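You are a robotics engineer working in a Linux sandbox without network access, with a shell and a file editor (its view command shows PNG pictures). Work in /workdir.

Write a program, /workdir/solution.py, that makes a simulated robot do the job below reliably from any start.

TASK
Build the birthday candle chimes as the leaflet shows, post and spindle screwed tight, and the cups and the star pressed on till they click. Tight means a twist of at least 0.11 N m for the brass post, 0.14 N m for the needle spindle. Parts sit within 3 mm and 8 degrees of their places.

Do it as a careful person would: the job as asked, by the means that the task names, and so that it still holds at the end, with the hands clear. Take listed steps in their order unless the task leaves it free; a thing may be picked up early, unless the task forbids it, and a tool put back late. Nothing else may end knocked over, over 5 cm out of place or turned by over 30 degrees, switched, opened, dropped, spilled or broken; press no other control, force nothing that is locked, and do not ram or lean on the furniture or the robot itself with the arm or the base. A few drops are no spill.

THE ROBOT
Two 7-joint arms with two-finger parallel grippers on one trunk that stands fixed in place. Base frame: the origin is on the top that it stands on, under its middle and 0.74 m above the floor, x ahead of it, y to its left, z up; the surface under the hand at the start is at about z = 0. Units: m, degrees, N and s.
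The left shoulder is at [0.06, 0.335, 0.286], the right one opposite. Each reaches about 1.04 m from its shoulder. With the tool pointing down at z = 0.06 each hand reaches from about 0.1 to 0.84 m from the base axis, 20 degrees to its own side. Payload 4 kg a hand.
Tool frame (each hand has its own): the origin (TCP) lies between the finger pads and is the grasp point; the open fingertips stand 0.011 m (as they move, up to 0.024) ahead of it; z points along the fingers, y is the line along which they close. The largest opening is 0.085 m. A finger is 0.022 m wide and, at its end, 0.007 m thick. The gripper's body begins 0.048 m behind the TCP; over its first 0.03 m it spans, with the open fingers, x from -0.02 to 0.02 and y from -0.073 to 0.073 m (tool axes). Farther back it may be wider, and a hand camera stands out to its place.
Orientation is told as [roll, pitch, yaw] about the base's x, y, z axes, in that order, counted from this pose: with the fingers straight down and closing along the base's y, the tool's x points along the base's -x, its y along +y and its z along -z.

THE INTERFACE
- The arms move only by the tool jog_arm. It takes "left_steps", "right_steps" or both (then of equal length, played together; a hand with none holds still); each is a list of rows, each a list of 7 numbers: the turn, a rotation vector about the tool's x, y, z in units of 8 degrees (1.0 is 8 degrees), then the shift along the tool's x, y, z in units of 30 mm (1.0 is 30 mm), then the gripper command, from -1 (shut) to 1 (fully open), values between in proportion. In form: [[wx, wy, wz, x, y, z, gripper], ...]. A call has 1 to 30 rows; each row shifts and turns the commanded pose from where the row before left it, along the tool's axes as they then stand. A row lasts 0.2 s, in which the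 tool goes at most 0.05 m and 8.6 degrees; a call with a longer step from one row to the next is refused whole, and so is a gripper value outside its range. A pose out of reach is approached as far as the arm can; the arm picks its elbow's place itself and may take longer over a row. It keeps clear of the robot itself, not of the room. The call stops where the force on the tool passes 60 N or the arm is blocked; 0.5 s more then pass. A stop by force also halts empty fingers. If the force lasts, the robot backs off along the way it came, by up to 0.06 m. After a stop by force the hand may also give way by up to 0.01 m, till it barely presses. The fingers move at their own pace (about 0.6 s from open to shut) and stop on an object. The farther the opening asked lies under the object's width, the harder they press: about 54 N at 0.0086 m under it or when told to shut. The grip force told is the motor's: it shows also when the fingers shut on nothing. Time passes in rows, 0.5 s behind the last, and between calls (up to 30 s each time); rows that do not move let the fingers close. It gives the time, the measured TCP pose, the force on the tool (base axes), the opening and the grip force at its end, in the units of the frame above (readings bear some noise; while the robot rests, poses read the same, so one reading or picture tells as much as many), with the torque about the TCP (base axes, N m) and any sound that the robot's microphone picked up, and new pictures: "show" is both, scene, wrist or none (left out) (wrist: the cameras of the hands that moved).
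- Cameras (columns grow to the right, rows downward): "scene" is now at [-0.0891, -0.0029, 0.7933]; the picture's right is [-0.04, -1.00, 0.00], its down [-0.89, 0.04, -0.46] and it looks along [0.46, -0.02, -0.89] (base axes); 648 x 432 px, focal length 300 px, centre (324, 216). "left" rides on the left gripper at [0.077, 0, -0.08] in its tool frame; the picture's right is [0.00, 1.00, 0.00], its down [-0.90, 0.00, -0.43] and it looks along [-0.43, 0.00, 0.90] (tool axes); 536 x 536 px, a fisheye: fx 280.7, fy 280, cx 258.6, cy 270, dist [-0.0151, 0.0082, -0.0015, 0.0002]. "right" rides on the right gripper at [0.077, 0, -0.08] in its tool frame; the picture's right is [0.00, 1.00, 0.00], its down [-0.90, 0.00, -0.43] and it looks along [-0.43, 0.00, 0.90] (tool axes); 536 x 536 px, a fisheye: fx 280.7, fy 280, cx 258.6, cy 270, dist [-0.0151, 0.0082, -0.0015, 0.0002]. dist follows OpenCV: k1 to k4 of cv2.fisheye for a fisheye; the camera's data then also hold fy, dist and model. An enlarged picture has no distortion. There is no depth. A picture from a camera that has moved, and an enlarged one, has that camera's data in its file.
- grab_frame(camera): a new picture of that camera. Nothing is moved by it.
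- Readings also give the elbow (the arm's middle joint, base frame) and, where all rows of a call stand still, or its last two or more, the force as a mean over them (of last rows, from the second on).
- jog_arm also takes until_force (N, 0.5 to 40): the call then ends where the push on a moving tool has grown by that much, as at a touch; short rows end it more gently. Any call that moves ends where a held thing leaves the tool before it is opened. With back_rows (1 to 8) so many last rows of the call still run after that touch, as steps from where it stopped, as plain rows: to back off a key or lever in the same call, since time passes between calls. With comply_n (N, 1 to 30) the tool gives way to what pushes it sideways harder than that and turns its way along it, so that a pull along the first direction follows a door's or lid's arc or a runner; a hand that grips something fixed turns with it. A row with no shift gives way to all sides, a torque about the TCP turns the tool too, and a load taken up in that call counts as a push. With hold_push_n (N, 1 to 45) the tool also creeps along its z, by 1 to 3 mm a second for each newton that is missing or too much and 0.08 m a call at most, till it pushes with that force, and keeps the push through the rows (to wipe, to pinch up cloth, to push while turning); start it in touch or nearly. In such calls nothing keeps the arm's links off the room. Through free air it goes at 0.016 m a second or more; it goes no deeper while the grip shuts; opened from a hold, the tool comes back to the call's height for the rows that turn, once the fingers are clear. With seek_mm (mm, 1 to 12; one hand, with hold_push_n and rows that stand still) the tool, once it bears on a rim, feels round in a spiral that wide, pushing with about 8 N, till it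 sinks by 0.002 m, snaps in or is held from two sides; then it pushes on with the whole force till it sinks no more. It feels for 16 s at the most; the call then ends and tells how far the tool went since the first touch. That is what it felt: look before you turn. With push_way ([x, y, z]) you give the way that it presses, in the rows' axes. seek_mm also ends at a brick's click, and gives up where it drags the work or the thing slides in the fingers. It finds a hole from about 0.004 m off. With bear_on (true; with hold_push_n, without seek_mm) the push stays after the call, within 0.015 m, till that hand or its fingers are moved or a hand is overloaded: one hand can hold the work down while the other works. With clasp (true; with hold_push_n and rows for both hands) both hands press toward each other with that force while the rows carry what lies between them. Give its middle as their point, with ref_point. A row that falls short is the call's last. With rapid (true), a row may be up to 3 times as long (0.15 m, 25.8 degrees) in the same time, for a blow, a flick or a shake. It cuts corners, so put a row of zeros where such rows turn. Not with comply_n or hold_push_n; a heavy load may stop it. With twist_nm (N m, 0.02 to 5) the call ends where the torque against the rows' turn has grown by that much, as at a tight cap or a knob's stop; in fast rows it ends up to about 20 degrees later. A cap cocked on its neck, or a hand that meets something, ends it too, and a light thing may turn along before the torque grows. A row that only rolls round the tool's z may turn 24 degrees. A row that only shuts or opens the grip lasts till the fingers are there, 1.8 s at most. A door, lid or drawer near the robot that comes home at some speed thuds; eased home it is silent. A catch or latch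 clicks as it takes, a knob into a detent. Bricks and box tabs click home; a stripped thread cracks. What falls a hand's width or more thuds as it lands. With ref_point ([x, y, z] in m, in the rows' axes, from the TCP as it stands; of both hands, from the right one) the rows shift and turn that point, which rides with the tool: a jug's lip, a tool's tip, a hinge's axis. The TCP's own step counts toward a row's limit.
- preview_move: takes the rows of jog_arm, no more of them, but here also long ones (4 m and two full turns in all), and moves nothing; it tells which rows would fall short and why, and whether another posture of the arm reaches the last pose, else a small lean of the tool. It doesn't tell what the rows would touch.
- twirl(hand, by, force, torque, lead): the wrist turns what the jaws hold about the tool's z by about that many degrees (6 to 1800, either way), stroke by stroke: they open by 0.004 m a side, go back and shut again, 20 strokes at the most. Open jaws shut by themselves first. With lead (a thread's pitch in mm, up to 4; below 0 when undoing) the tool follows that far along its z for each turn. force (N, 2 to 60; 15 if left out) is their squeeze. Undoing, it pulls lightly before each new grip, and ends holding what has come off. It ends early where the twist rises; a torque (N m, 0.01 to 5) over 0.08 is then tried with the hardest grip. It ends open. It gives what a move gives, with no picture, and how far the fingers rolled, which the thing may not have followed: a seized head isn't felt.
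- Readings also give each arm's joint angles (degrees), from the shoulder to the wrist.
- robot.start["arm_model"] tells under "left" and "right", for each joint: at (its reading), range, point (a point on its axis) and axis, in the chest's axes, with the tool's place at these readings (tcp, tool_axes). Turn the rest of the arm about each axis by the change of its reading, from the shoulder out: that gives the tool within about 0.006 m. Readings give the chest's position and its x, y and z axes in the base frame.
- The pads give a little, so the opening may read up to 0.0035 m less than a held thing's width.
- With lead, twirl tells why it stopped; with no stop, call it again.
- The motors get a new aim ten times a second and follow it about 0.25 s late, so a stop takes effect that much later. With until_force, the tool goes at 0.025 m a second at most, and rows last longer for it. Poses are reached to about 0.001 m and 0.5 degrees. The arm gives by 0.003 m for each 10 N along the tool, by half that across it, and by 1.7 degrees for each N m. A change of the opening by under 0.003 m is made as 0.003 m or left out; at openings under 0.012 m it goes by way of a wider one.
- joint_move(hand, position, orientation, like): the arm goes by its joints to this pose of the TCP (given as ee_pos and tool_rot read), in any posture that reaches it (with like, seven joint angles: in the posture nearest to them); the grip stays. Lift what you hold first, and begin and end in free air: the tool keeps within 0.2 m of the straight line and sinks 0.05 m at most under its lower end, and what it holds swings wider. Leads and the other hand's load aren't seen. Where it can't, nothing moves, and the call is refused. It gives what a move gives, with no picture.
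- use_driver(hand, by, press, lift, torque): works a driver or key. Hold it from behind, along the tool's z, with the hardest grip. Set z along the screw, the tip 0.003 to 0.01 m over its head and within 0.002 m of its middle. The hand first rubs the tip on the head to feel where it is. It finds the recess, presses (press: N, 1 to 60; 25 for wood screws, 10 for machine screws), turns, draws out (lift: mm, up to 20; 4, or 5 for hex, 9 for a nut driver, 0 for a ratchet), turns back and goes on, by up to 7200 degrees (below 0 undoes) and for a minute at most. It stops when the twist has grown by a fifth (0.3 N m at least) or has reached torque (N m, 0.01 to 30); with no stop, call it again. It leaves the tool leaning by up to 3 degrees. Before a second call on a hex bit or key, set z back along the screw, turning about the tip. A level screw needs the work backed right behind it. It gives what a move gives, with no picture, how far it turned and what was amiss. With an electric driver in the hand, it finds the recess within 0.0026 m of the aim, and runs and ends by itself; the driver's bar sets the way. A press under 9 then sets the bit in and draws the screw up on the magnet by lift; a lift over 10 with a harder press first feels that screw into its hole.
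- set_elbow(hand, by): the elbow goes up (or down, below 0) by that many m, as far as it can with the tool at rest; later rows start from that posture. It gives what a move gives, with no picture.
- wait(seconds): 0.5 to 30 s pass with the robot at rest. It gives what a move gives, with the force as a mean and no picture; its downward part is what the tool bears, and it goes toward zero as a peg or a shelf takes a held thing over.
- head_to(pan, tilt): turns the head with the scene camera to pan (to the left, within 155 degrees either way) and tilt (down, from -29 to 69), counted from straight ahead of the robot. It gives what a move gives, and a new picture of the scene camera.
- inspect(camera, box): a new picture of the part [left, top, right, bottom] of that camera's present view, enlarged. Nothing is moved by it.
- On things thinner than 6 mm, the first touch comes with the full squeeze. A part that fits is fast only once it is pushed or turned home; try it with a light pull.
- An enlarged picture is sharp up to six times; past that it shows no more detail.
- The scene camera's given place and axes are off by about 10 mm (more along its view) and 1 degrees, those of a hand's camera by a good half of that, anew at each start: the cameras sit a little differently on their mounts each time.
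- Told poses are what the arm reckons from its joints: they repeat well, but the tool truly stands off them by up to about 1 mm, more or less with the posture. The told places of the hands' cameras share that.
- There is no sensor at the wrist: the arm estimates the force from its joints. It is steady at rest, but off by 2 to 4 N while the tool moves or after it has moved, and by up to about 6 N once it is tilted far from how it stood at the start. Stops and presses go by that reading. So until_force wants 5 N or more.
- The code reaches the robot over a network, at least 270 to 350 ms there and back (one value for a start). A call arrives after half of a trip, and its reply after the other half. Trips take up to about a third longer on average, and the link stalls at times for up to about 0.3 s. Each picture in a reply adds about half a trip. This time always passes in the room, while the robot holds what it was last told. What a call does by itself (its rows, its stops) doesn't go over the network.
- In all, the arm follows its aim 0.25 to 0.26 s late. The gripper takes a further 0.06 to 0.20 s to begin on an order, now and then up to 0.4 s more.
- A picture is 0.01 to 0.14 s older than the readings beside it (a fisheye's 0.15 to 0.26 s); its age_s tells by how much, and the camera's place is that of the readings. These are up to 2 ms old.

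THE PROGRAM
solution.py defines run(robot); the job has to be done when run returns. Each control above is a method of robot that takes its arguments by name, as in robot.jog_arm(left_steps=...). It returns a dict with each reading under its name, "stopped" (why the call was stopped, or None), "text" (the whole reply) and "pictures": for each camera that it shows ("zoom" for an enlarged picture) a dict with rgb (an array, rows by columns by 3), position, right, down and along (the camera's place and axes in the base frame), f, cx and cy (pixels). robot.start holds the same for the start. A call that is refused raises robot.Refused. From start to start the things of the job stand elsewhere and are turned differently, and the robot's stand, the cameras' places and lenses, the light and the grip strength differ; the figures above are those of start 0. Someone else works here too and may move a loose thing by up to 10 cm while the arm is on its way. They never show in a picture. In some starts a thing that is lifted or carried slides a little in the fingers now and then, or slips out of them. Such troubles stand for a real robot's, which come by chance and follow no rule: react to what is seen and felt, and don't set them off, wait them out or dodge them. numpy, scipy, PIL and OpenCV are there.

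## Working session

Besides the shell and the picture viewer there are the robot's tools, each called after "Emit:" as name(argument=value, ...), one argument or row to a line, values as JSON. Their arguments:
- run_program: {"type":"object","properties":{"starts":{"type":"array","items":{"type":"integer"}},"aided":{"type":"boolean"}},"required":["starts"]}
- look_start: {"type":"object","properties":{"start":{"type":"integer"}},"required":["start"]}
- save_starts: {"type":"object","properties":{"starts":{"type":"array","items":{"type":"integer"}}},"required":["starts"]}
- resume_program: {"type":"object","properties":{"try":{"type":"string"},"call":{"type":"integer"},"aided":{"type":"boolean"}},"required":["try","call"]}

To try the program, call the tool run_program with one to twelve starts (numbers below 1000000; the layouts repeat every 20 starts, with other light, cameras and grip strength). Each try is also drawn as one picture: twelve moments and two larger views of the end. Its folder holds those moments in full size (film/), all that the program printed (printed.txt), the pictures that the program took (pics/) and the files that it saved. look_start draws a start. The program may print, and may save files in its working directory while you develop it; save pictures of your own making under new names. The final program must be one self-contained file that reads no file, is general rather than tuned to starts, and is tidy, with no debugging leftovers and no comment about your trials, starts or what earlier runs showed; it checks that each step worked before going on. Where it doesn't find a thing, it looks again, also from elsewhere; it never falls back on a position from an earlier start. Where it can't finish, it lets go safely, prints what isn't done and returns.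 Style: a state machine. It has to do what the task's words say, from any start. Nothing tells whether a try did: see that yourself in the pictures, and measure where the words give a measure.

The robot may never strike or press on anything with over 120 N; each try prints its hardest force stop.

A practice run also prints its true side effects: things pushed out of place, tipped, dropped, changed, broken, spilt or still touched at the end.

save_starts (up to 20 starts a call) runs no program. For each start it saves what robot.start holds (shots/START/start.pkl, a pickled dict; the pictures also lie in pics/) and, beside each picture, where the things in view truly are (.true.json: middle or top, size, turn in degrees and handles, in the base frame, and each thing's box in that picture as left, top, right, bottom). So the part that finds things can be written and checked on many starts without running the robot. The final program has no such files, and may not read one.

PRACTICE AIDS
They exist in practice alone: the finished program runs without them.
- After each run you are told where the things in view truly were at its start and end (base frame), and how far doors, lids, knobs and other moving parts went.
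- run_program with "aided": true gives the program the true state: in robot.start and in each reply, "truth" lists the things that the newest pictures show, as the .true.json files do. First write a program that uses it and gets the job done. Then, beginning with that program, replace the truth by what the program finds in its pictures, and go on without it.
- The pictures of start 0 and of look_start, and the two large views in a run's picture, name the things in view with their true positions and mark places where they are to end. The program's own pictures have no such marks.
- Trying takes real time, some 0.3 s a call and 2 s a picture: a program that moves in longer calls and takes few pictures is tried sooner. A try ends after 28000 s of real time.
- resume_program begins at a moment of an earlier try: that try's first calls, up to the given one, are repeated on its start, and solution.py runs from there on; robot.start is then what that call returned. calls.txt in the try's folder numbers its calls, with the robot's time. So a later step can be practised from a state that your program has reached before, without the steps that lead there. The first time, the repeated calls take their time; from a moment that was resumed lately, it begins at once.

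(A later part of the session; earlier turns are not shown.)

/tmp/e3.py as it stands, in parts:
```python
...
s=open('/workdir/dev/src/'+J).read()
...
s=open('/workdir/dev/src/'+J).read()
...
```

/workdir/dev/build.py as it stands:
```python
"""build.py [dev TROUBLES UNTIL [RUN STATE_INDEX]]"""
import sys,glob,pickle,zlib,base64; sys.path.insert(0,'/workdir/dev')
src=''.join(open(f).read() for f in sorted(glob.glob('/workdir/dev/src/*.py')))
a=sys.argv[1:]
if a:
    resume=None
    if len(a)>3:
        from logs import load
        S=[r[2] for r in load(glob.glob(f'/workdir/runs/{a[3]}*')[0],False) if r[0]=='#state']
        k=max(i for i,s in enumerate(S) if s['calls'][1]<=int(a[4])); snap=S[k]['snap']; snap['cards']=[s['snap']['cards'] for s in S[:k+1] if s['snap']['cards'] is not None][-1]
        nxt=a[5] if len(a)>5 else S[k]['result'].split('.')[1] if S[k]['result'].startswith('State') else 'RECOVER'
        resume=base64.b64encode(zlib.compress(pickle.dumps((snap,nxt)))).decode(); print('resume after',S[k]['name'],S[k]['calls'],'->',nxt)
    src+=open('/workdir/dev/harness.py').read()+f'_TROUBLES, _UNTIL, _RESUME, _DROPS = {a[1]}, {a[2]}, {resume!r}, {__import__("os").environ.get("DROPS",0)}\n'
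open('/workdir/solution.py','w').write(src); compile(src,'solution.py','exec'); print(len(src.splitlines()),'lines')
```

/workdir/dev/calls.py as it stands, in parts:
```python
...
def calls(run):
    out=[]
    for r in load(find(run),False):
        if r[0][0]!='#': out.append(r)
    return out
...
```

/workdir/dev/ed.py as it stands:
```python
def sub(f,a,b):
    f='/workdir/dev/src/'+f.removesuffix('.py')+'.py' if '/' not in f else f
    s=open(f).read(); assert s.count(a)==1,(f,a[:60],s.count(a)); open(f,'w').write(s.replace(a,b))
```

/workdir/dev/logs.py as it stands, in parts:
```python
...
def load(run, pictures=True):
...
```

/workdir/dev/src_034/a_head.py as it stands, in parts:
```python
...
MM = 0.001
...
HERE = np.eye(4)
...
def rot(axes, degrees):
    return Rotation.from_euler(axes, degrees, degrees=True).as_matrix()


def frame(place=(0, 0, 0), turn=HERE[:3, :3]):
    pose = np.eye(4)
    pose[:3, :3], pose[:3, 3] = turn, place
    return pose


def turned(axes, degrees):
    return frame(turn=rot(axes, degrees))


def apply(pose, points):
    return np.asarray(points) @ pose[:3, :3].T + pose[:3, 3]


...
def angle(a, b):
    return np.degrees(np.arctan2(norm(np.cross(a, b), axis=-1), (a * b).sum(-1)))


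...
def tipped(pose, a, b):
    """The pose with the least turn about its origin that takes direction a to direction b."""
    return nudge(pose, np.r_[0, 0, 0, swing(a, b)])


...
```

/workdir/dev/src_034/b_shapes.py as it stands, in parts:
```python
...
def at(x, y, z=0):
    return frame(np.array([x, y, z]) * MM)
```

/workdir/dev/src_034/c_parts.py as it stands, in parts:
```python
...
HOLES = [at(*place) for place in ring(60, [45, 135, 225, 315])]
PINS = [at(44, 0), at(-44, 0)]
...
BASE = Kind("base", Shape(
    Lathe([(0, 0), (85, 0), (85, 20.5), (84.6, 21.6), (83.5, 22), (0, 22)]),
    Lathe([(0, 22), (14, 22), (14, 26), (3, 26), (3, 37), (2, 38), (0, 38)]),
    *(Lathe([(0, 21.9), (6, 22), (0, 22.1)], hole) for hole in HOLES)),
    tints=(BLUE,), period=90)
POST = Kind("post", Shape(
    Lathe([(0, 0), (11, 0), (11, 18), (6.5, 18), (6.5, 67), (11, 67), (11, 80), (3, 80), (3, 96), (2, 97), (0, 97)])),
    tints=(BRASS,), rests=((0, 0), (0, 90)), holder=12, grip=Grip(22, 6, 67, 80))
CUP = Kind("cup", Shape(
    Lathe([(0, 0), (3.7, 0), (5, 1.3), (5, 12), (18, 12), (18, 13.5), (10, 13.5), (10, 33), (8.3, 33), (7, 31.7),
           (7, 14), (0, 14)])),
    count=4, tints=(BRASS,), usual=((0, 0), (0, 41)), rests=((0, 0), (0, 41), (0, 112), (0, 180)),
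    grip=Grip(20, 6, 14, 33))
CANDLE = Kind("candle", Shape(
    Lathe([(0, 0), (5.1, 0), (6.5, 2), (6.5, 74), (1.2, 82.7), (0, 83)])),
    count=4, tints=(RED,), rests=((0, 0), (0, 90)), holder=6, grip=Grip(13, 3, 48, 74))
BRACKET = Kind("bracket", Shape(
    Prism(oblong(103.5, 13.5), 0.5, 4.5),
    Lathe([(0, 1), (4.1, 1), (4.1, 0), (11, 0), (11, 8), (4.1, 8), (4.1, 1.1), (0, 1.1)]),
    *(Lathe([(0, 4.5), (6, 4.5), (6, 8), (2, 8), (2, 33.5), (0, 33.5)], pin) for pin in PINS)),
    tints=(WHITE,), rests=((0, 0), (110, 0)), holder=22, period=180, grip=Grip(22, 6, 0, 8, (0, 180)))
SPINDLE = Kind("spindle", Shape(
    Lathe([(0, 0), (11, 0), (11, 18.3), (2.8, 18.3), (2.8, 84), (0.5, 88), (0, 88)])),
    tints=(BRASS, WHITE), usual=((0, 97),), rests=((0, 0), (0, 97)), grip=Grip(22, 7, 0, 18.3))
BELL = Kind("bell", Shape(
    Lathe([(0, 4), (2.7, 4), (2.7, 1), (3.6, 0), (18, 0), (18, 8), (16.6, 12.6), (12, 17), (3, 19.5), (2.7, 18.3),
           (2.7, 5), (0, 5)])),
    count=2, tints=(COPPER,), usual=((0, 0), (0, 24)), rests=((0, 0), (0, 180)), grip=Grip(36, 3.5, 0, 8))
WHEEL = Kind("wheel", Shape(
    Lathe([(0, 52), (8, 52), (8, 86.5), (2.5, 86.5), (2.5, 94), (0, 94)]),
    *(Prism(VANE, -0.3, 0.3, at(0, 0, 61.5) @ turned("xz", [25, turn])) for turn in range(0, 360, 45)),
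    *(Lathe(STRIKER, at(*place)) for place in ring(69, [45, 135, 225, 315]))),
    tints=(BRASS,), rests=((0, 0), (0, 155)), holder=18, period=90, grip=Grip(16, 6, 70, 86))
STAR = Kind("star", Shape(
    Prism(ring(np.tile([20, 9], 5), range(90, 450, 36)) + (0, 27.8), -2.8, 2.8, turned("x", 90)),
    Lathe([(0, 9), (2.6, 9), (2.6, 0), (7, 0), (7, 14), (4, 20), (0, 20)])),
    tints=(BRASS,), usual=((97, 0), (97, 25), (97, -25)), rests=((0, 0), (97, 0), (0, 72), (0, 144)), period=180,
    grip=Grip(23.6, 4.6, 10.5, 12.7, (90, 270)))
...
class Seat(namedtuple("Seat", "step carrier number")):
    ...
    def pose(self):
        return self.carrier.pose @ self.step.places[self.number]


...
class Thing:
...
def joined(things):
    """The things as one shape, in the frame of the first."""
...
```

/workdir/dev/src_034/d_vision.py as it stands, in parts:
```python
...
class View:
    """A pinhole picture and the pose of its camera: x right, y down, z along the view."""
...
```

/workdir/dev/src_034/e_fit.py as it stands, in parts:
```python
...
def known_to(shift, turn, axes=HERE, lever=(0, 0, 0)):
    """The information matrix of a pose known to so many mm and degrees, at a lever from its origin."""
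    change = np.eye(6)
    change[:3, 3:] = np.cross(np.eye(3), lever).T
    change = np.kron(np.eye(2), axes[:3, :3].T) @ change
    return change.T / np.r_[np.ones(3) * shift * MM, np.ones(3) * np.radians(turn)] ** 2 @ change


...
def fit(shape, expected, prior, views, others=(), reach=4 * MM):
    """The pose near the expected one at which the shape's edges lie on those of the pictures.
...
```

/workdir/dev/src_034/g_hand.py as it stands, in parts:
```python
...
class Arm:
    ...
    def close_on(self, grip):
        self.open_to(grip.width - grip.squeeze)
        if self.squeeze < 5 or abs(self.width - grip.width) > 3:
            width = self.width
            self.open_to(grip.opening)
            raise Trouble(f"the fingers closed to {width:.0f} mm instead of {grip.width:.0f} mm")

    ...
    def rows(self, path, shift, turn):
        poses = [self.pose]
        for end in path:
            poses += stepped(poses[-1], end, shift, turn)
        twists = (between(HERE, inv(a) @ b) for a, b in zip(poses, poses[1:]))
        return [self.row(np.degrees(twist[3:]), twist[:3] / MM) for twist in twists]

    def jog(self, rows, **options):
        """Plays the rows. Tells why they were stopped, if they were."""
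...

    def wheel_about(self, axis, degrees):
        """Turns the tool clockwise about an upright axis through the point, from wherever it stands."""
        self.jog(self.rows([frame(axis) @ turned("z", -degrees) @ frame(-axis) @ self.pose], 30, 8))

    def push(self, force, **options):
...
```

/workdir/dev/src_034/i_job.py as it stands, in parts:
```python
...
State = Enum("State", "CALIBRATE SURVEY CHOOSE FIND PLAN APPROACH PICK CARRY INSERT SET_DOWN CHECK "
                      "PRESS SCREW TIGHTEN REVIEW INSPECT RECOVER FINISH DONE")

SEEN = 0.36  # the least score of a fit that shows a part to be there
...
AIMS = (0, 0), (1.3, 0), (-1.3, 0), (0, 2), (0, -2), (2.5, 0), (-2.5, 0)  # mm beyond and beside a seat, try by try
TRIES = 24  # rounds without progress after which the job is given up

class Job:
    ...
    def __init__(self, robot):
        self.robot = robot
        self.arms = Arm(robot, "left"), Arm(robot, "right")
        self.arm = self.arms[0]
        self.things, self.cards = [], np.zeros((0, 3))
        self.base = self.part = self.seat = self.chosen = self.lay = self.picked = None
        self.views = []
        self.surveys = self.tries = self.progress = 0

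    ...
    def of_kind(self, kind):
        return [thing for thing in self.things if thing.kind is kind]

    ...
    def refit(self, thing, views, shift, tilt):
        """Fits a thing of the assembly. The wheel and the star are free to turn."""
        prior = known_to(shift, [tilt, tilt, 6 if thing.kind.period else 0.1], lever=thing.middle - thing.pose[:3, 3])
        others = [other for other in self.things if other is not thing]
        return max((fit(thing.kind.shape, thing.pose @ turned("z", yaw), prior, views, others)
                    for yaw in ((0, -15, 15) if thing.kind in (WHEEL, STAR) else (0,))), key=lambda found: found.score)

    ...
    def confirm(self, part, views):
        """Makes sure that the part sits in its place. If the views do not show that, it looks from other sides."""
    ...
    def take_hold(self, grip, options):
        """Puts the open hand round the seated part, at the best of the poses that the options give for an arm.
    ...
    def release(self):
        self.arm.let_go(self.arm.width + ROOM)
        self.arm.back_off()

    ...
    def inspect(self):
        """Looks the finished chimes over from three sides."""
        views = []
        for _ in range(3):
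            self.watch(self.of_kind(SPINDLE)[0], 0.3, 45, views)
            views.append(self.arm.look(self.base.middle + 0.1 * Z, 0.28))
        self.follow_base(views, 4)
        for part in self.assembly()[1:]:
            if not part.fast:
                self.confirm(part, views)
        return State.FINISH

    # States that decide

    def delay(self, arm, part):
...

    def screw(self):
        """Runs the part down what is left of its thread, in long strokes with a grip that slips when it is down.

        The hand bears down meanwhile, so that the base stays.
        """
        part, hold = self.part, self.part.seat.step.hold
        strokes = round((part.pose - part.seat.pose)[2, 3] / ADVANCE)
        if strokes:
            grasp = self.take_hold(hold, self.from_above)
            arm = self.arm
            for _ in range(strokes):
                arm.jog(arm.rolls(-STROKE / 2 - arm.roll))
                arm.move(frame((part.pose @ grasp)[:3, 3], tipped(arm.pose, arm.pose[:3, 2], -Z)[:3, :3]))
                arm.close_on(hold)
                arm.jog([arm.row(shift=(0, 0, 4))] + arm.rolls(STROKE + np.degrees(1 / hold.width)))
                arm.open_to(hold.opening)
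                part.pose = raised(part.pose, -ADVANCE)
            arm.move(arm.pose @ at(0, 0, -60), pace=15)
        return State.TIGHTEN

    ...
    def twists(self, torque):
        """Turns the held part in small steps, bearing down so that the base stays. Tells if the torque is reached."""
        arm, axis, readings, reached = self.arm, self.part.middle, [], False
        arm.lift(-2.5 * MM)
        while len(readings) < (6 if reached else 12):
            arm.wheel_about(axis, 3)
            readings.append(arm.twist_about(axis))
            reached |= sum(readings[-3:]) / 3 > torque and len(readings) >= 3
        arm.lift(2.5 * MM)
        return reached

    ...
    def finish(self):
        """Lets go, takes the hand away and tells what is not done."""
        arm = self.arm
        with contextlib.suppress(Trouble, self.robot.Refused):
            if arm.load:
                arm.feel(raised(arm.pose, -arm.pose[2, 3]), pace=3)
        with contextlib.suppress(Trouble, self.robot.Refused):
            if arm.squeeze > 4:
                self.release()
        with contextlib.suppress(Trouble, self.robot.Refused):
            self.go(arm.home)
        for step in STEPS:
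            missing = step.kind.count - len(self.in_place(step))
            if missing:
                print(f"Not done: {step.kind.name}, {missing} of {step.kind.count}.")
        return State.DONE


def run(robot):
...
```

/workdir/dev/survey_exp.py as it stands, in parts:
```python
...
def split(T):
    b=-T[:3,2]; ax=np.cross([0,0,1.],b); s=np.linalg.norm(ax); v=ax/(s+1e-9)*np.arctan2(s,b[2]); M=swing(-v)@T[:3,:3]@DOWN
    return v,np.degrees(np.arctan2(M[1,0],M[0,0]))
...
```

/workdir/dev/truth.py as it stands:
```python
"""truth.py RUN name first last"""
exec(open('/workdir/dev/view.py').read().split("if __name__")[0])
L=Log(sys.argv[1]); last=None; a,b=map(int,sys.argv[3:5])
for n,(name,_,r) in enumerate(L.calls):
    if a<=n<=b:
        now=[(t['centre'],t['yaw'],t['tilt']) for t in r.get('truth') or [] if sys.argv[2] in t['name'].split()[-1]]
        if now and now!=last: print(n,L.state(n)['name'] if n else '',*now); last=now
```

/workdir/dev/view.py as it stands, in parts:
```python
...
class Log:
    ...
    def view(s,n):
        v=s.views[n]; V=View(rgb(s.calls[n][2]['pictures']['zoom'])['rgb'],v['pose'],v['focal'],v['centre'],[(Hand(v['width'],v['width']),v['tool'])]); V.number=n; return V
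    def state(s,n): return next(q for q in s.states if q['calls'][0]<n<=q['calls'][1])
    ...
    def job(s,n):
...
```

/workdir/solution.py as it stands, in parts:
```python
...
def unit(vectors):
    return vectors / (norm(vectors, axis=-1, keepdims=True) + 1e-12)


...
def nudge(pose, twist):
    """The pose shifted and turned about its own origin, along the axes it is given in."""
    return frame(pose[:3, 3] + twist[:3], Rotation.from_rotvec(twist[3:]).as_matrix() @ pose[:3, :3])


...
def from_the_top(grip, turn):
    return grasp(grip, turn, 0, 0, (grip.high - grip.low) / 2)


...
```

```bash
cd /workdir; export OMP_NUM_THREADS=1; cat > /tmp/measure.py <<'EOF'
exec(open('/workdir/dev/view.py').read().split("if __name__")[0])
import json
def views(run):
    out=[]
    for f in sorted(glob.glob(f'/workdir/runs/{run}/pics/*_zoom.json'),key=lambda f:int(os.path.basename(f).split('_')[0]))[-3:]:
        j=json.load(open(f)); im=cv2.imread(f[:-4]+'png')[...,::-1].copy()
        R=Rotation.from_matrix(np.transpose([j[a] for a in('right','down','along')])).as_matrix()
        out.append(View(im,frame(j['position'],R),j['f'],(j['cx']-.5,j['cy']-.5)))
    return out
def measure(run,x,y,yaw,bra,whe,sta):
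    B=frame([x,y,0],rot('z',yaw)); on=lambda z,a:frame([x,y,z*MM],rot('z',a))
    fixed=[Thing(BASE,B),Thing(POST,on(26,0)),Thing(BRACKET,on(106,bra)),Thing(SPINDLE,on(114,0))]
    fixed+=[Thing(CUP,B@h@at(0,0,13)) for h in HOLES]+[Thing(CANDLE,B@h@at(0,0,27)) for h in HOLES]+[Thing(BELL,on(106,bra)@p@at(0,0,8)) for p in PINS]
    W,S=Thing(WHEEL,on(128,whe)),Thing(STAR,on(214,sta)); shape=joined(fixed); V=[]
    for v in views(run):
        p=B
        for sh,t,r in (8,1,12),(3,1,3): f=fit(shape,p,known_to(sh,t),[v],[W,S],r*MM); p=f.pose
        V.append(View(v.rgb,B@inv(p)@v.pose,v.focal,v.centre))
    res=[]
    for T,o in (W,S),(S,W),(fixed[3],W):
        k=T.kind; f=max((fit(k.shape,T.pose@turned('z',a),known_to(3,[4,4,6 if k.period else .1],lever=T.middle-T.pose[:3,3]),V,[t for t in fixed if t is not T]+[o]) for a in((0,45) if k is WHEEL else (0,))),key=lambda f:f.score)
        res.append(f); print(run,k.name,'middle off',np.round((apply(f.pose,k.shape.middle)-T.middle)*1e3,1),'foot off',np.round((f.pose-T.pose)[:3,3]*1e3,1),'axis deg',np.round(np.degrees(f.pose[:2,2]),1),'score %.2f'%f.score)
    rel=inv(res[0].pose@at(0,0,86))@res[1].pose
    print('   star on wheel: middle off',np.round((apply(rel,STAR.shape.middle)-STAR.shape.middle)*1e3,1),'tilt %.1f'%angle(rel[:3,2],Z))
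measure('034_start305',.254,.047,-178,-89,180,-89)
measure('034_start303',.210,.053,87,-93,180,-92)
measure('034_start301',.384,-.153,-97,-97,174,83)
EOF
python3 /tmp/measure.py
```

```text
034_start305 wheel middle off [ 0.   0.5 -0.1] foot off [0.5 3.2 0. ] axis deg [-0.6 -3.3] score 0.67
034_start305 star middle off [-0.8 -3.1  0.4] foot off [-0.6 -1.7  0.5] axis deg [-0.5 -3.4] score 0.65
034_start305 spindle middle off [-0.1  0.1 -0.3] foot off [-0.1  0.1 -0.3] axis deg [ 0.  -0.1] score 0.75
   star on wheel: middle off [ 0.2 -0.   0.6] tilt 0.1
034_start303 wheel middle off [ 0.3 -0.1  0.3] foot off [-0.3 -0.   0.3] axis deg [ 0.8 -0.1] score 0.69
034_start303 star middle off [ 1.  -0.2  0.7] foot off [ 0.6 -0.1  0.7] axis deg [ 0.9 -0.3] score 0.62
034_start303 spindle middle off [-0.  -0.  -0.1] foot off [-0.1 -0.4 -0.1] axis deg [0.1 0.5] score 0.80
   star on wheel: middle off [0.2 0.1 0.4] tilt 0.3
034_start301 wheel middle off [-0.4  0.2  0. ] foot off [-0.  -0.2  0. ] axis deg [-0.5  0.5] score 0.63
034_start301 star middle off [-1.1  0.6  0.6] foot off [-0.8  0.5  0.6] axis deg [-0.5  0.3] score 0.59
034_start301 spindle middle off [-0.1 -0.1 -0. ] foot off [ 0.1 -0.3 -0. ] axis deg [-0.2  0.3] score 0.60
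   star on wheel: middle off [0.1 0.2 0.6] tilt 0.2
```

```bash
cd /workdir; export OMP_NUM_THREADS=1; tail -16 runs/029_start86/trace.txt | cut -c1-130; python3 - <<'EOF'
exec(open('/workdir/dev/view.py').read().split("if __name__")[0])
for run in '029_start86','032_start206','032_start213':
    L=Log(run); a=[s for s in L.states if s['name']=='insert'][-1]['calls'][0]; last=None; print(run)
    for n in range(a,len(L.calls)):
        T={t['name'].split()[-1]:t for t in L.calls[n][2].get('truth') or []}
        if not {'star','wheel','spindle'}<=set(T): continue
        row=[(np.round((np.array(T[k]['centre'])-[*T['spindle']['centre'][:2],0])*1e3).astype(int).tolist(),T[k]['tilt'],T[k]['yaw']) for k in('wheel','star')]
        if row!=last: print(' ',n,L.state(n)['name'],*row); last=row
EOF
cat dev/harness.py
```

```text
 1424 #760 r pick     star     cpu 0.0  -> SET_DOWN
 1432 #763 r set_down star     cpu 0.6  -> REVIEW
 1445 #768 r review   star     cpu 2.8 bas0.25 bas0.74 bas0.25 bas0.25 bas0.67 bas0.25 bas0.25 -> CHOOSE
 1449 #771 r choose   star     cpu 0.0  -> FIND
 1449 #771 r find     star     cpu 1.1 sta0.64 sta0.83 sta0.83 sta0.71 sta0.75 sta0.74 sta0.71 -> PLAN
 1456 #776 l plan     star     cpu 1.6 cost 5.0 -> APPROACH
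 1470 #781 l approach star     cpu 0.6 sta0.58 sta0.53 sta0.46 sta0.79 -> PICK
 1480 #786 l pick     star     cpu 0.0  -> CARRY
 1488 #789 l carry    star     cpu 0.4 bas0.76 -> INSERT
 1495 #792 l insert   star     cpu 0.6 sta0.31 sta0.66 whe0.89 whe0.27 whe0.24 -> CHECK
 1506 #800 l check    star     cpu 0.4 sta0.74 sta0.74 sta0.74 -> CHOOSE
 1506 #801 l choose   star     cpu 0.0  -> PRESS
 1506 #801 l press    star     cpu 0.6 sta0.74 sta0.74 sta0.74 -> CHOOSE
 1525 #810 l choose   star     cpu 0.0  -> INSPECT
 1525 #810 l inspect  star     cpu 2.8 can0.57 can0.86 can0.85 can0.89 bel0.78 bel0.00 bel0.82 -> FINISH
 1552 #822 l finish   star     cpu 0.1  -> DONE
029_start86
  792 carry ([1, 0, 175], 0, 117.0) ([1, 3, 271], 6, -19.0)
  793 insert ([1, 0, 175], 0, 117.0) ([0, 3, 262], 6, -19.0)
  796 insert ([1, 0, 175], 0, 117.0) ([1, 0, 249], 2, -18.0)
  797 insert ([1, 0, 175], 0, 117.0) ([0, 1, 248], 2, -18.0)
  798 insert ([1, 0, 175], 1, 117.0) ([0, 0, 238], 1, -18.0)
  799 insert ([0, 0, 175], 0, 117.0) ([1, 0, 238], 0, -18.0)
  807 press ([0, 0, 175], 1, 117.0) ([1, 0, 238], 1, -18.0)
  808 press ([1, 0, 176], 1, 27.0) ([1, 0, 239], 1, -108.0)
  809 press ([0, 0, 175], 3, 26.0) ([2, 1, 238], 3, -108.0)
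032_start206
  700 carry ([-1, 0, 175], 0, -149.0) ([-1, 1, 271], 0, -14.0)
  701 insert ([-1, 0, 175], 0, -149.0) ([0, 1, 262], 0, -14.0)
  704 insert ([-1, 0, 175], 0, -149.0) ([-1, -1, 248], 0, -14.0)
  705 insert ([-1, 0, 175], 0, -149.0) ([-1, 0, 249], 1, -14.0)
  706 insert ([-1, -1, 175], 1, -149.0) ([-1, 0, 239], 1, -14.0)
  707 insert ([-1, 0, 175], 0, -149.0) ([-1, 0, 239], 0, -14.0)
  715 press ([-1, 0, 175], 0, -149.0) ([-1, 0, 239], 0, -15.0)
  716 press ([0, 0, 175], 0, -149.0) ([-1, 0, 238], 0, -15.0)
  717 press ([0, 0, 175], 0, -149.0) ([0, 0, 238], 0, -15.0)
  718 press ([0, -1, 175], 0, -149.0) ([0, -1, 238], 0, -15.0)
  719 press ([0, 0, 175], 0, -60.0) ([-1, 0, 238], 0, 75.0)
  720 press ([-1, 0, 175], 0, -60.0) ([0, 0, 238], 0, 75.0)
  721 press ([0, 0, 175], 0, -60.0) ([0, 0, 238], 0, 75.0)
032_start213
  710 carry ([0, 0, 175], 2, 79.0) ([0, -2, 268], 8, -9.0)
  711 insert ([0, 0, 175], 2, 79.0) ([1, -2, 260], 8, -9.0)
  714 insert ([0, 0, 175], 2, 79.0) ([1, -1, 248], 2, -11.0)
  715 insert ([0, 0, 175], 2, 79.0) ([1, -2, 249], 2, -11.0)
  716 insert ([-1, 0, 175], 2, 79.0) ([1, -1, 239], 2, -11.0)
  717 insert ([0, 0, 175], 2, 79.0) ([1, -1, 239], 2, -11.0)
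  725 press ([-1, -1, 175], 2, 79.0) ([1, -2, 239], 1, -11.0)
  726 press ([0, 0, 175], 2, 79.0) ([1, -1, 238], 1, -11.0)
  727 press ([-1, 0, 175], 2, 79.0) ([1, -1, 238], 1, -11.0)
  728 press ([0, 0, 175], 2, 170.0) ([1, 1, 238], 2, 81.0)
  729 press ([0, 0, 175], 1, 170.0) ([1, -1, 238], 1, 81.0)


# ---- development harness ----
import pickle as _pickle, time as _time, base64 as _b64, zlib as _zlib, traceback as _tb
_KINDS = {k.name: k for k in (BASE, BRACKET, WHEEL, POST, CANDLE, BELL, CUP, SPINDLE, STAR, BOARD, RACK)}
class _Stop(BaseException): pass
class Recorder:
    def __init__(self, robot):
        self._robot, self.start, self.Refused = robot, robot.start, robot.Refused
        self._file = open('log.pkl', 'wb'); self.time, self.calls = robot.start.get('time', 0), 0; self._note('start', {}, robot.start)
    def _note(self, name, args, reply):
        slim = dict(reply)
        if slim.get('pictures'):
            slim['pictures'] = {k: {a: b for a, b in p.items() if a != 'rgb'} for k, p in slim['pictures'].items()}
        _pickle.dump((name, args, slim, _time.time(), _time.process_time()), self._file); self._file.flush()
    def __getattr__(self, name):
        def call(**args):
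            self.calls += 1
            try:
                reply = getattr(self._robot, name)(**args)
            except self.Refused as refusal:
                self._note(name, args, {'refused': str(refusal)}); raise
            self.time = reply.get('time', self.time)
            self._note(name, args, reply)
            return reply
        return call
def _snap(job):
    ix = lambda t: job.things.index(t) if t in job.things else None
    seat = lambda s: s and (STEPS.index(s.step), ix(s.carrier), s.number)
    return dict(things=[(t.kind.name, t.pose.copy(), seat(t.seat), t.fast, t.moves) for t in job.things], part=ix(job.part), seat=seat(job.seat),
                arm=job.arms.index(job.arm), cards=np.float32(job.cards) if len(job.cards) != getattr(job, '_n', -1) else None, surveys=job.surveys,
                chosen=job.chosen and (job.chosen.cost, (job.chosen.grip.width, job.chosen.grip.squeeze, job.chosen.grip.low, job.chosen.grip.high), job.chosen.grasp, job.chosen.place), lay=job.lay, picked=job.picked,
                arms=[dict(camera=a.camera, opening=a.opening, held=a.held, load=ix(a.load), calibrated=a.calibrated, pose=a.pose) for a in job.arms])
def _restore(job, s):
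    job.things = [Thing(_KINDS[k], p, None, f, n) for k, p, _, f, n in s['things']]
    seat = lambda q: q and Seat(STEPS[q[0]], job.things[q[1]], q[2])
    for t, q in zip(job.things, s['things']): t.seat = seat(q[2])
    get = lambda i: None if i is None else job.things[i]
    job.base, job.part, job.seat, job.arm, job.cards, job.surveys, job.lay = job.things[0], get(s['part']), seat(s['seat']), job.arms[s['arm']], s['cards'], s['surveys'], s['lay']
    job.picked = s.get('picked')
    if s['chosen']: job.chosen = Plan(s['chosen'][0], job.arm, Grip(*s['chosen'][1]), *s['chosen'][2:])
    for a, q in zip(job.arms, s['arms']): a.camera, a.opening, a.held, a.load, a.calibrated = q['camera'], q['opening'], q['held'], get(q['load']), q['calibrated']
def run(robot):
    resume = _RESUME and _pickle.loads(_zlib.decompress(_b64.b64decode(_RESUME)))
    if resume:
        robot.start = dict(robot.wait(seconds=0.5)); robot.start['pictures'] = {h: robot.grab_frame(camera=h)['pictures'][h] for h in ('left', 'right')}
    rec = Recorder(robot); job = Job(rec); trace = open('trace.txt', 'w'); G = globals(); fit0, look0 = fit, Arm.look; scores = []; count = [0]
    names = {k.shape: n for n, k in _KINDS.items()}
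    def fit1(shape, expected, prior, views, others=(), reach=4 * MM):
        found = fit0(shape, expected, prior, views, others, reach)
        scores.append((names.get(shape, 'base'), expected, found.pose, found.score, [getattr(v, 'number', None) for v in views]))
        return found
    def look1(arm, spot, span):
        view = look0(arm, spot, span); view.number = rec.calls
        rec._note('#view', {}, dict(number=view.number, pose=view.pose, focal=view.focal, centre=view.centre, tool=arm.pose, width=arm.width)); return view
    G['fit'], Arm.look = fit1, look1
    rng = np.random.default_rng(int(robot.start['pictures']['left']['rgb'].sum())); now = ['']; carries = [0]; jog0 = Arm.jog
    victims = set(rng.choice(17, _DROPS, replace=False).tolist())
    def jog1(arm, rows, **options):
        if arm.load and now[0] == 'carry' and len(rows) > 4 and carries[0] - 1 in victims:
            victims.discard(carries[0] - 1); jog0(arm, rows[:rng.integers(1, len(rows) + 1)])
            print('DROP', arm.load.kind.name, 'at', np.round(arm.load.middle * 1e3), 'call', rec.calls, file=trace, flush=True)
            rec.jog_arm(**{f'{arm.side}_steps': [arm.row(opening=min(85, arm.width + 25))]})
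            return jog0(arm, [arm.row()])
        return jog0(arm, rows, **options)
    Arm.jog = jog1
    for st in State:
        name = st.name.lower()
        if hasattr(job, name):
            def f(name=name, g=getattr(job, name)):
                t0, c0, p0, result = rec.time, rec.calls, _time.process_time(), None; scores.clear(); now[0] = name; carries[0] += name == 'carry'
                if name != 'finish' and (count[0] >= _TROUBLES or rec.time > _UNTIL): raise _Stop
                try:
                    result = g(); return result
                except (Trouble, rec.Refused) as e:
                    count[0] += 1; result = f'TROUBLE {e}'; raise
                finally:
                    rec._note('#state', {}, dict(name=name, result=str(result), snap=_snap(job), fits=list(scores), calls=(c0, rec.calls))); job._n = len(job.cards)
                    shown = ' '.join(f'{s[0][:3]}{s[3]:.2f}' for s in scores[-7:])
                    cost = f'cost {job.chosen.cost:.1f}{"*" * (job.chosen.place is None)}' if name == 'plan' and job.chosen else ''
                    print(f'{t0:5.0f} #{c0:<4d}{job.arm.side[0]} {name:9s}{job.part.kind.name if job.part else "":8s} cpu{_time.process_time() - p0:4.1f} {cost}{shown} -> {str(result).replace("State.", "")}', file=trace, flush=True)
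            setattr(job, name, f)
    if resume:
        _restore(job, resume[0]); first, real = resume[1], job.calibrate
        def begin():
            job.calibrate = real; return State[first]
        job.calibrate = begin
    try: job.run()
    except _Stop: print('dev stop')
    except Exception: print(_tb.format_exc()[-700:])
    print(f'end {rec.time:.0f}s', ' '.join(f'{s.kind.name[:3]}{len(job.in_place(s))}' for s in STEPS))
```

```bash
cd /workdir; export OMP_NUM_THREADS=1; cat > /tmp/e3.py <<'EOF'
exec(open('/workdir/dev/ed.py').read())
sub('g_hand','''    def wheel_about(self, axis, degrees):
        """Turns the tool clockwise about an upright axis through the point, from wherever it stands."""
        self.jog(self.rows([frame(axis) @ turned("z", -degrees) @ frame(-axis) @ self.pose], 30, 8))
''','''    def turn_about(self, point, turn):
        """Turns the tool about the point, from wherever it stands."""
        self.jog(self.rows([frame(point) @ turn @ frame(-point) @ self.pose], 30, 8))
''')
sub('i_job','arm.wheel_about(axis, 3)','arm.turn_about(axis, turned("z", -3))')
sub('i_job','"PRESS SCREW TIGHTEN REVIEW INSPECT RECOVER FINISH DONE"','"PRESS SCREW TIGHTEN REVIEW INSPECT STRAIGHTEN RECOVER FINISH DONE"')
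sub('i_job','TRIES = 24','''LEAN = 2.2  # how many degrees the wheel may lean, so that the star stays within its place
TRIES = 24''')
sub('i_job','''        self.views = []
        self.surveys''','''        self.views, self.wheel_axis = [], Z
        self.surveys''')
sub('i_job','''                self.confirm(part, views)
        return State.FINISH
''','''                self.confirm(part, views)
        wheel = self.refit(self.of_kind(WHEEL)[0], views, 1.5, 3)
        self.wheel_axis = wheel.pose[:3, 2] if wheel.score > SEEN else Z
        return State.STRAIGHTEN if angle(self.wheel_axis, Z) > LEAN and self.tries < 4 else State.FINISH
''')
sub('i_job','''    def screw(self):
''','''    def straighten(self):
        """Sets the wheel upright by its star. It has some play on the needle, and stays as it is left."""
        star = self.part = self.of_kind(STAR)[0]
        hold, axis = star.seat.step.hold, self.wheel_axis
        self.take_hold(hold, self.from_above)
        self.arm.turn_about(star.middle, tipped(HERE, Z, axis))
        self.arm.close_on(hold)
        self.arm.turn_about(star.middle - PIVOT * axis, tipped(HERE, axis, Z))
        self.release()
        return State.CHOOSE

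    def screw(self):
''')
sub('i_job','TRIES = 24','''PIVOT = 54 * MM  # how far under the star's middle the wheel rocks on the needle
TRIES = 24''')
sub('i_job','''of {step.kind.count}.")
''','''of {step.kind.count}.")
        if angle(self.wheel_axis, Z) > LEAN:
            print("Not done: the wheel still leans.")
''')
EOF
python3 /tmp/e3.py && python3 dev/build.py && cat > /tmp/leans.py <<'EOF'
exec(open('/workdir/dev/view.py').read().split("if __name__")[0])
for d in sorted(sum((glob.glob(f'/workdir/runs/{a}_*') for a in sys.argv[1:]),[])):
    run=os.path.basename(d)
    if not os.path.exists(d+'/log.pkl'): continue
    L=Log(run); S=[s for s in L.states if s['name']=='inspect' and s['result']=='State.FINISH']
    if not S: continue
    a,b=S[-1]['calls']; ns=[n for n in L.views if a<n<=b][:3]; job=L.job(b+1); V=[L.view(n) for n in ns]
    f=job.refit(job.of_kind(WHEEL)[0],V,1.5,3)
    T={t['name'].split()[-1]:t for n in ns for t in L.calls[n][2].get('truth') or []}
    print(run[:3]+'_'+run[9:],'seen %.1f'%angle(f.pose[:3,2],Z),np.round(f.pose[:2,2]*54,1),'score %.2f'%f.score,'| true',T['wheel']['tilt'],np.round((np.array(T['star']['centre'])-T['spindle']['centre'])[:2]*1e3),flush=True)
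EOF
python3 /tmp/leans.py 029 030 031 032
```

```text
2012 lines
029_80 seen 0.9 [ 0.7 -0.5] score 0.59 | true 1 [ 1. -1.]
029_81 seen 0.7 [0.2 0.6] score 0.64 | true 0 [0. 1.]
029_82 seen 0.3 [0.3 0. ] score 0.63 | true 0 [ 0. -1.]
029_83 seen 1.0 [0.4 0.8] score 0.68 | true 1 [1. 1.]
029_84 seen 0.3 [ 0.3 -0.1] score 0.63 | true 0 [1. 0.]
029_85 seen 0.7 [-0.7  0.1] score 0.68 | true 1 [-1.  1.]
029_86 seen 2.2 [1.9 1. ] score 0.58 | true 3 [2. 1.]
029_88 seen 0.9 [0.4 0.8] score 0.64 | true 1 [1. 1.]
029_89 seen 1.2 [ 1.1 -0.4] score 0.62 | true 1 [1. 0.]
029_91 seen 1.0 [0.8 0.4] score 0.65 | true 1 [1. 0.]
030_87 seen 0.5 [ 0.4 -0.2] score 0.66 | true 1 [1. 0.]
031_104 seen 0.2 [ 0.2 -0.1] score 0.67 | true 0 [0. 1.]
031_110 seen 0.7 [ 0.7 -0.2] score 0.59 | true 1 [1. 0.]
031_85 seen 1.1 [ 0.5 -1. ] score 0.65 | true 1 [ 1. -1.]
031_90 seen 1.2 [-0.8  0.8] score 0.65 | true 1 [-1.  0.]
031_94 seen 0.4 [ 0.3 -0.2] score 0.64 | true 0 [1. 0.]
031_97 seen 0.8 [0.5 0.5] score 0.56 | true 0 [1. 0.]
031_99 seen 0.5 [-0.5  0. ] score 0.59 | true 1 [-1.  0.]
032_200 seen 0.7 [ 0.6 -0.2] score 0.64 | true 1 [1. 0.]
032_201 seen 0.7 [0.5 0.4] score 0.66 | true 1 [1. 1.]
032_203 seen 1.6 [ 1.5 -0.3] score 0.67 | true 1 [ 1. -1.]
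032_205 seen 0.3 [0.1 0.2] score 0.67 | true 0 [0. 1.]
032_206 seen 0.6 [0.2 0.5] score 0.61 | true 0 [0. 0.]
032_207 seen 0.9 [0.1 0.8] score 0.68 | true 1 [0. 1.]
032_210 seen 0.5 [0.4 0.1] score 0.66 | true 1 [ 1. -1.]
032_212 seen 0.5 [-0.4  0.3] score 0.58 | true 1 [-1.  0.]
032_213 seen 1.5 [1.4 0.3] score 0.65 | true 1 [ 1. -1.]
032_215 seen 1.1 [-0.1 -1. ] score 0.58 | true 1 [-1. -1.]
032_216 seen 1.3 [0.1 1.2] score 0.66 | true 1 [0. 1.]
032_218 seen 0.7 [-0.4  0.5] score 0.70 | true 1 [-1.  1.]
```

```bash
cd /workdir; export OMP_NUM_THREADS=1; python3 - <<'EOF'
exec(open('/workdir/dev/ed.py').read())
sub('i_job','LEAN = 2.2 ','LEAN = 2 ')
EOF
python3 dev/build.py; grep -n "LEAN\b\|PIVOT" solution.py | head; cat > /tmp/t2.py <<'EOF'
exec(open('/workdir/dev/view.py').read().split("if __name__")[0])
L=Log('029_start86'); job=L.job(823); star=job.of_kind(STAR)[0]; axis=unit(np.array([.05,.02,1])); job.wheel_axis=axis
arm=job.arm; moves=[]
def hold(h,o): arm.pose=star.pose@from_the_top(h,0); print('options',[np.round(o(a)[1],1) for a in job.arms])
def jog(rows,**k):
    for r in rows: arm.pose=arm.pose@nudge(HERE,np.r_[np.array(r[3:6])*.03,np.radians(np.array(r[:3])*8)])
    print('tool',np.round(arm.pose[:3,3]*1e3,1),'up',np.round(-arm.pose[:3,2],3))
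job.take_hold=hold; arm.jog=jog; arm.close_on=lambda h:None; job.release=lambda:None
print('star',np.round(star.middle*1e3,1),job.straighten())
EOF
python3 /tmp/t2.py; DROPS=0 python3 dev/build.py dev 8 3000 029_start86 810
```

```text
2012 lines
1429:LEAN = 2  # how many degrees the wheel may lean, so that the star stays within its place
1430:PIVOT = 54 * MM  # how far under the star's middle the wheel rocks on the needle
1700:        return State.STRAIGHTEN if angle(self.wheel_axis, Z) > LEAN and self.tries < 4 else State.FINISH
1911:        self.arm.turn_about(star.middle - PIVOT * axis, tipped(HERE, axis, Z))
2006:        if angle(self.wheel_axis, Z) > LEAN:
options [array([0., 0.]), array([0. , 0.9])]
tool [354.6 -58.4 259. ] up [0.05  0.02  0.999]
tool [350.8 -59.9 259.1] up [0. 0. 1.]
star [353.5 -58.9 237.9] State.CHOOSE
resume after choose (810, 810) -> INSPECT
2104 lines
```

Emit:
resume_program(
  try="029_start86",
  call=810,
  aided=true,
)

```text
start 86: the program ran to its end; ended at 1617 s after 39 calls; force stops 0; side effects: none; picture: runs/035_start86/film.png
truly, at the start (base frame, m): blue chime base middle [0.358, -0.059, 0.019], turned -14.0 degrees; red chime candle middle [0.36, 0.279, 0.051], turned -89.0 degrees; red chime candle middle [0.361, 0.219, 0.051], turned -89.0 degrees; red chime candle middle [0.363, 0.159, 0.051], turned -89.0 degrees; red chime candle middle [0.364, 0.099, 0.051], turned -89.0 degrees; steel bell bracket middle [0.247, -0.25, 0.039], turned -90.0 degrees; copper bell middle [0.174, -0.321, 0.01], turned 173.0 degrees; copper bell middle [0.404, -0.252, 0.022], turned 160.0 degrees; brass vane wheel middle [0.181, -0.43, 0.053], turned 94.0 degrees; brass candle cup middle [0.225,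 0.326, 0.017], turned -155.0 degrees; brass candle cup middle [0.214, 0.257, 0.017], turned 90.0 degrees; brass candle cup middle [0.295, 0.35, 0.017], turned 9.0 degrees; brass candle cup middle [0.419, 0.143, 0.017], turned -121.0 degrees; brass post middle [0.332, -0.204, 0.06], turned -90.0 degrees; needle spindle middle [0.336, -0.326, 0.02], turned -9.0 degrees; yellow star middle [0.206, -0.068, 0.006], turned 65.0 degrees
truly, at the end (base frame, m): blue chime base middle [0.353, -0.059, 0.019], turned -17.0 degrees; red chime candle middle [0.301, -0.087, 0.071], turned -127.0 degrees; red chime candle middle [0.325, -0.006, 0.071], turned -119.0 degrees; red chime candle middle [0.381, -0.112, 0.071], turned -107.0 degrees; red chime candle middle [0.406, -0.03, 0.071], turned -106.0 degrees; steel bell bracket middle [0.353, -0.059, 0.123], turned -107.0 degrees; copper bell middle [0.34, -0.101, 0.124], turned -172.0 degrees; copper bell middle [0.366, -0.018, 0.124], turned 176.0 degrees; brass vane wheel middle [0.353, -0.059, 0.175], turned 26.0 degrees; brass candle cup middle [0.381, -0.112, 0.03], turned -46.0 degrees; brass candle cup middle [0.325, -0.006, 0.03], turned 60.0 degrees; brass candle cup middle [0.3, -0.087, 0.03], turned 11.0 degrees; brass candle cup middle [0.406, -0.031, 0.03], turned -123.0 degrees; brass post middle [0.353, -0.059, 0.075], turned -87.0 degrees; needle spindle middle [0.353, -0.059, 0.158], turned -40.0 degrees; yellow star middle [0.354, -0.059, 0.238], turned -108.0 degrees
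end 1617s pos1 cup4 can4 bra1 spi1 bel2 whe1 sta1
```

```bash
cd /workdir; export OMP_NUM_THREADS=1; cut -c1-140 runs/035_start86/trace.txt; python3 dev/build.py; python3 dev/calls.py 035_start86 12 26 | cut -c1-190; python3 dev/truth.py 035_start86 star 0 40; python3 dev/truth.py 035_start86 base 0 40
```

```text
 1526 #0   l inspect  star     cpu 5.4 can0.87 bel0.78 bel0.00 bel0.82 whe0.56 whe0.17 whe0.17 -> STRAIGHTEN
 1554 #12  l straightenstar     cpu 0.4 sta0.75 sta0.29 sta0.34 -> CHOOSE
 1577 #22  l choose   star     cpu 0.0  -> INSPECT
 1577 #22  l inspect  star     cpu 7.5 can0.89 bel0.77 bel0.00 bel0.82 whe0.51 whe0.16 whe0.18 -> FINISH
 1601 #33  l finish   star     cpu 0.1  -> DONE
2012 lines
12 inspect l 
13 jog_arm l 1r d=[0.0 0.0 0.0] w=[0.0 0.0 0.0] g20.6  t1560 p=[286.5 10.1 369.7] r=[0.2 -45.2 -45.1] F=[-0.8 -0.2 -1.6] Tz=-0.04 w20.6/0
14 preview l 12r d=[-15.2 -90.7 99.1] w=[-32.3 19.7 -117.6] g20.6 every row is in reach
15 jog_arm l 23r d=[-10.7 -91.6 97.4] w=[-32.3 19.7 -117.6] g20.6  t1566 p=[353.7 -59.2 293.5] r=[0.3 0.2 72.4] F=[-0.3 -0.9 0.3] Tz=-0.05 w20.6/0
16 inspect l 
17 jog_arm l 15r d=[-0.8 -1.8 34.5] w=[0.3 -0.2 0.7] g20.6 {until_force: 8} t1571 p=[355.5 -58.7 258.8] r=[-0.2 0.2 71.9] F=[0.2 0.0 0.4] Tz=0.14 w20.6/0
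18 jog_arm l 1r d=[-0.6 -0.6 0.0] w=[-1.7 1.5 -0.0] g20.6  t1572 p=[356.2 -58.9 259.2] r=[1.2 1.5 71.8] F=[-0.3 -0.3 -0.8] Tz=0.14 w20.6/0
19 jog_arm l 1r d=[0.0 0.0 0.0] w=[0.0 0.0 0.0] g0.0  t1573 p=[356.4 -58.8 259.3] r=[1.7 1.4 71.8] F=[-1.1 0.1 -0.4] Tz=-0.01 w5.9/39
20 jog_arm l 1r d=[2.0 2.2 0.1] w=[1.7 -1.5 -0.0] g0.0  t1574 p=[353.9 -59.5 259.5] r=[-0.2 0.3 71.9] F=[-0.6 -0.3 -0.7] Tz=0.08 w5.9/39
21 jog_arm l 1r d=[0.0 0.0 0.0] w=[0.0 0.0 0.0] g14.9  t1576 p=[353.9 -60.0 259.6] r=[-0.2 0.0 71.9] F=[-0.2 -0.2 -0.7] Tz=0.16 w14.7/0
22 jog_arm l 3r d=[0.0 -0.0 -35.0] w=[0.0 -0.0 -0.0] g14.9  t1577 p=[353.6 -60.0 294.0] r=[-0.3 0.0 71.9] F=[-0.4 -0.8 -1.5] Tz=-0.09 w14.7/0
23 preview l 12r d=[-56.1 -83.8 -101.9] w=[-25.6 3.9 -198.1] g14.9 every row is in reach
24 jog_arm l 30r d=[-45.3 -83.4 -97.4] w=[-25.1 6.9 -184.9] g14.9  t1585 p=[362.7 34.2 364.1] r=[11.1 -40.8 -107.2] F=[0.1 -0.5 -1.3] Tz=-0.07 w14.7/0
25 jog_arm l 3r d=[-1.0 -5.4 -6.7] w=[-0.5 -3.0 -13.2] g14.9  t1586 p=[356.7 38.6 369.4] r=[0.1 -45.0 -90.1] F=[-0.8 -0.6 -1.6] Tz=-0.03 w14.7/0
26 inspect l 
0  ([0.355, -0.058, 0.238], -108.0, 3)
20 straighten ([0.354, -0.059, 0.238], -108.0, 1)
21 straighten ([0.354, -0.059, 0.238], -108.0, 0)
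0  ([0.353, -0.059, 0.019], -17.0, 0)
```

```bash
cd /workdir; export OMP_NUM_THREADS=1; timeout 200 python3 dev/mock.py 3 2>&1 | tail -4; python3 dev/build.py; awk 'length>120' solution.py | head; grep -n "truth\|open(\|print(\|harness\|wheel_about" solution.py; diff runs/034_start300/solution.py solution.py; md5sum solution.py
```

```text
  1028 choose star right 0.0s
  1045 inspect star right 1.1s
  1051 finish star right 0.1s
3 pos:r0.0 cup:l4.1 cup:l0.4 cup:l0.3 cup:l0.9 can:l0.1 can:l0.6 can:l0.3 can:l0.6 bra:r2.2 spi:l0.0* spi:l4.7 bel:r1.5 bel:l2.8 whe:r0.2 sta:r8.1 robot 1051s calls 359 pics 151 real 36s
2012 lines
1452:                print(f"{state.name.lower()}: {trouble}")
2005:                print(f"Not done: {step.kind.name}, {missing} of {step.kind.count}.")
2007:            print("Not done: the wheel still leans.")
991,993c991,993
<     def wheel_about(self, axis, degrees):
<         """Turns the tool clockwise about an upright axis through the point, from wherever it stands."""
<         self.jog(self.rows([frame(axis) @ turned("z", -degrees) @ frame(-axis) @ self.pose], 30, 8))
---
>     def turn_about(self, point, turn):
>         """Turns the tool about the point, from wherever it stands."""
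>         self.jog(self.rows([frame(point) @ turn @ frame(-point) @ self.pose], 30, 8))
1418c1418
<                       "PRESS SCREW TIGHTEN REVIEW INSPECT RECOVER FINISH DONE")
---
>                       "PRESS SCREW TIGHTEN REVIEW INSPECT STRAIGHTEN RECOVER FINISH DONE")
1428a1429,1430
> LEAN = 2  # how many degrees the wheel may lean, so that the star stays within its place
> PIVOT = 54 * MM  # how far under the star's middle the wheel rocks on the needle
1441c1443
<         self.views = []
---
>         self.views, self.wheel_axis = [], Z
1696c1698,1700
<         return State.FINISH
---
>         wheel = self.refit(self.of_kind(WHEEL)[0], views, 1.5, 3)
>         self.wheel_axis = wheel.pose[:3, 2] if wheel.score > SEEN else Z
>         return State.STRAIGHTEN if angle(self.wheel_axis, Z) > LEAN and self.tries < 4 else State.FINISH
1899a1904,1914
>     def straighten(self):
>         """Sets the wheel upright by its star. It has some play on the needle, and stays as it is left."""
>         star = self.part = self.of_kind(STAR)[0]
>         hold, axis = star.seat.step.hold, self.wheel_axis
>         self.take_hold(hold, self.from_above)
>         self.arm.turn_about(star.middle, tipped(HERE, Z, axis))
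>         self.arm.close_on(hold)
>         self.arm.turn_about(star.middle - PIVOT * axis, tipped(HERE, axis, Z))
>         self.release()
>         return State.CHOOSE
> 
1950c1965
<             arm.wheel_about(axis, 3)
---
>             arm.turn_about(axis, turned("z", -3))
1990a2006,2007
>         if angle(self.wheel_axis, Z) > LEAN:
>             print("Not done: the wheel still leans.")
8348f2018c580a4fb45c2054104097a0  solution.py
```

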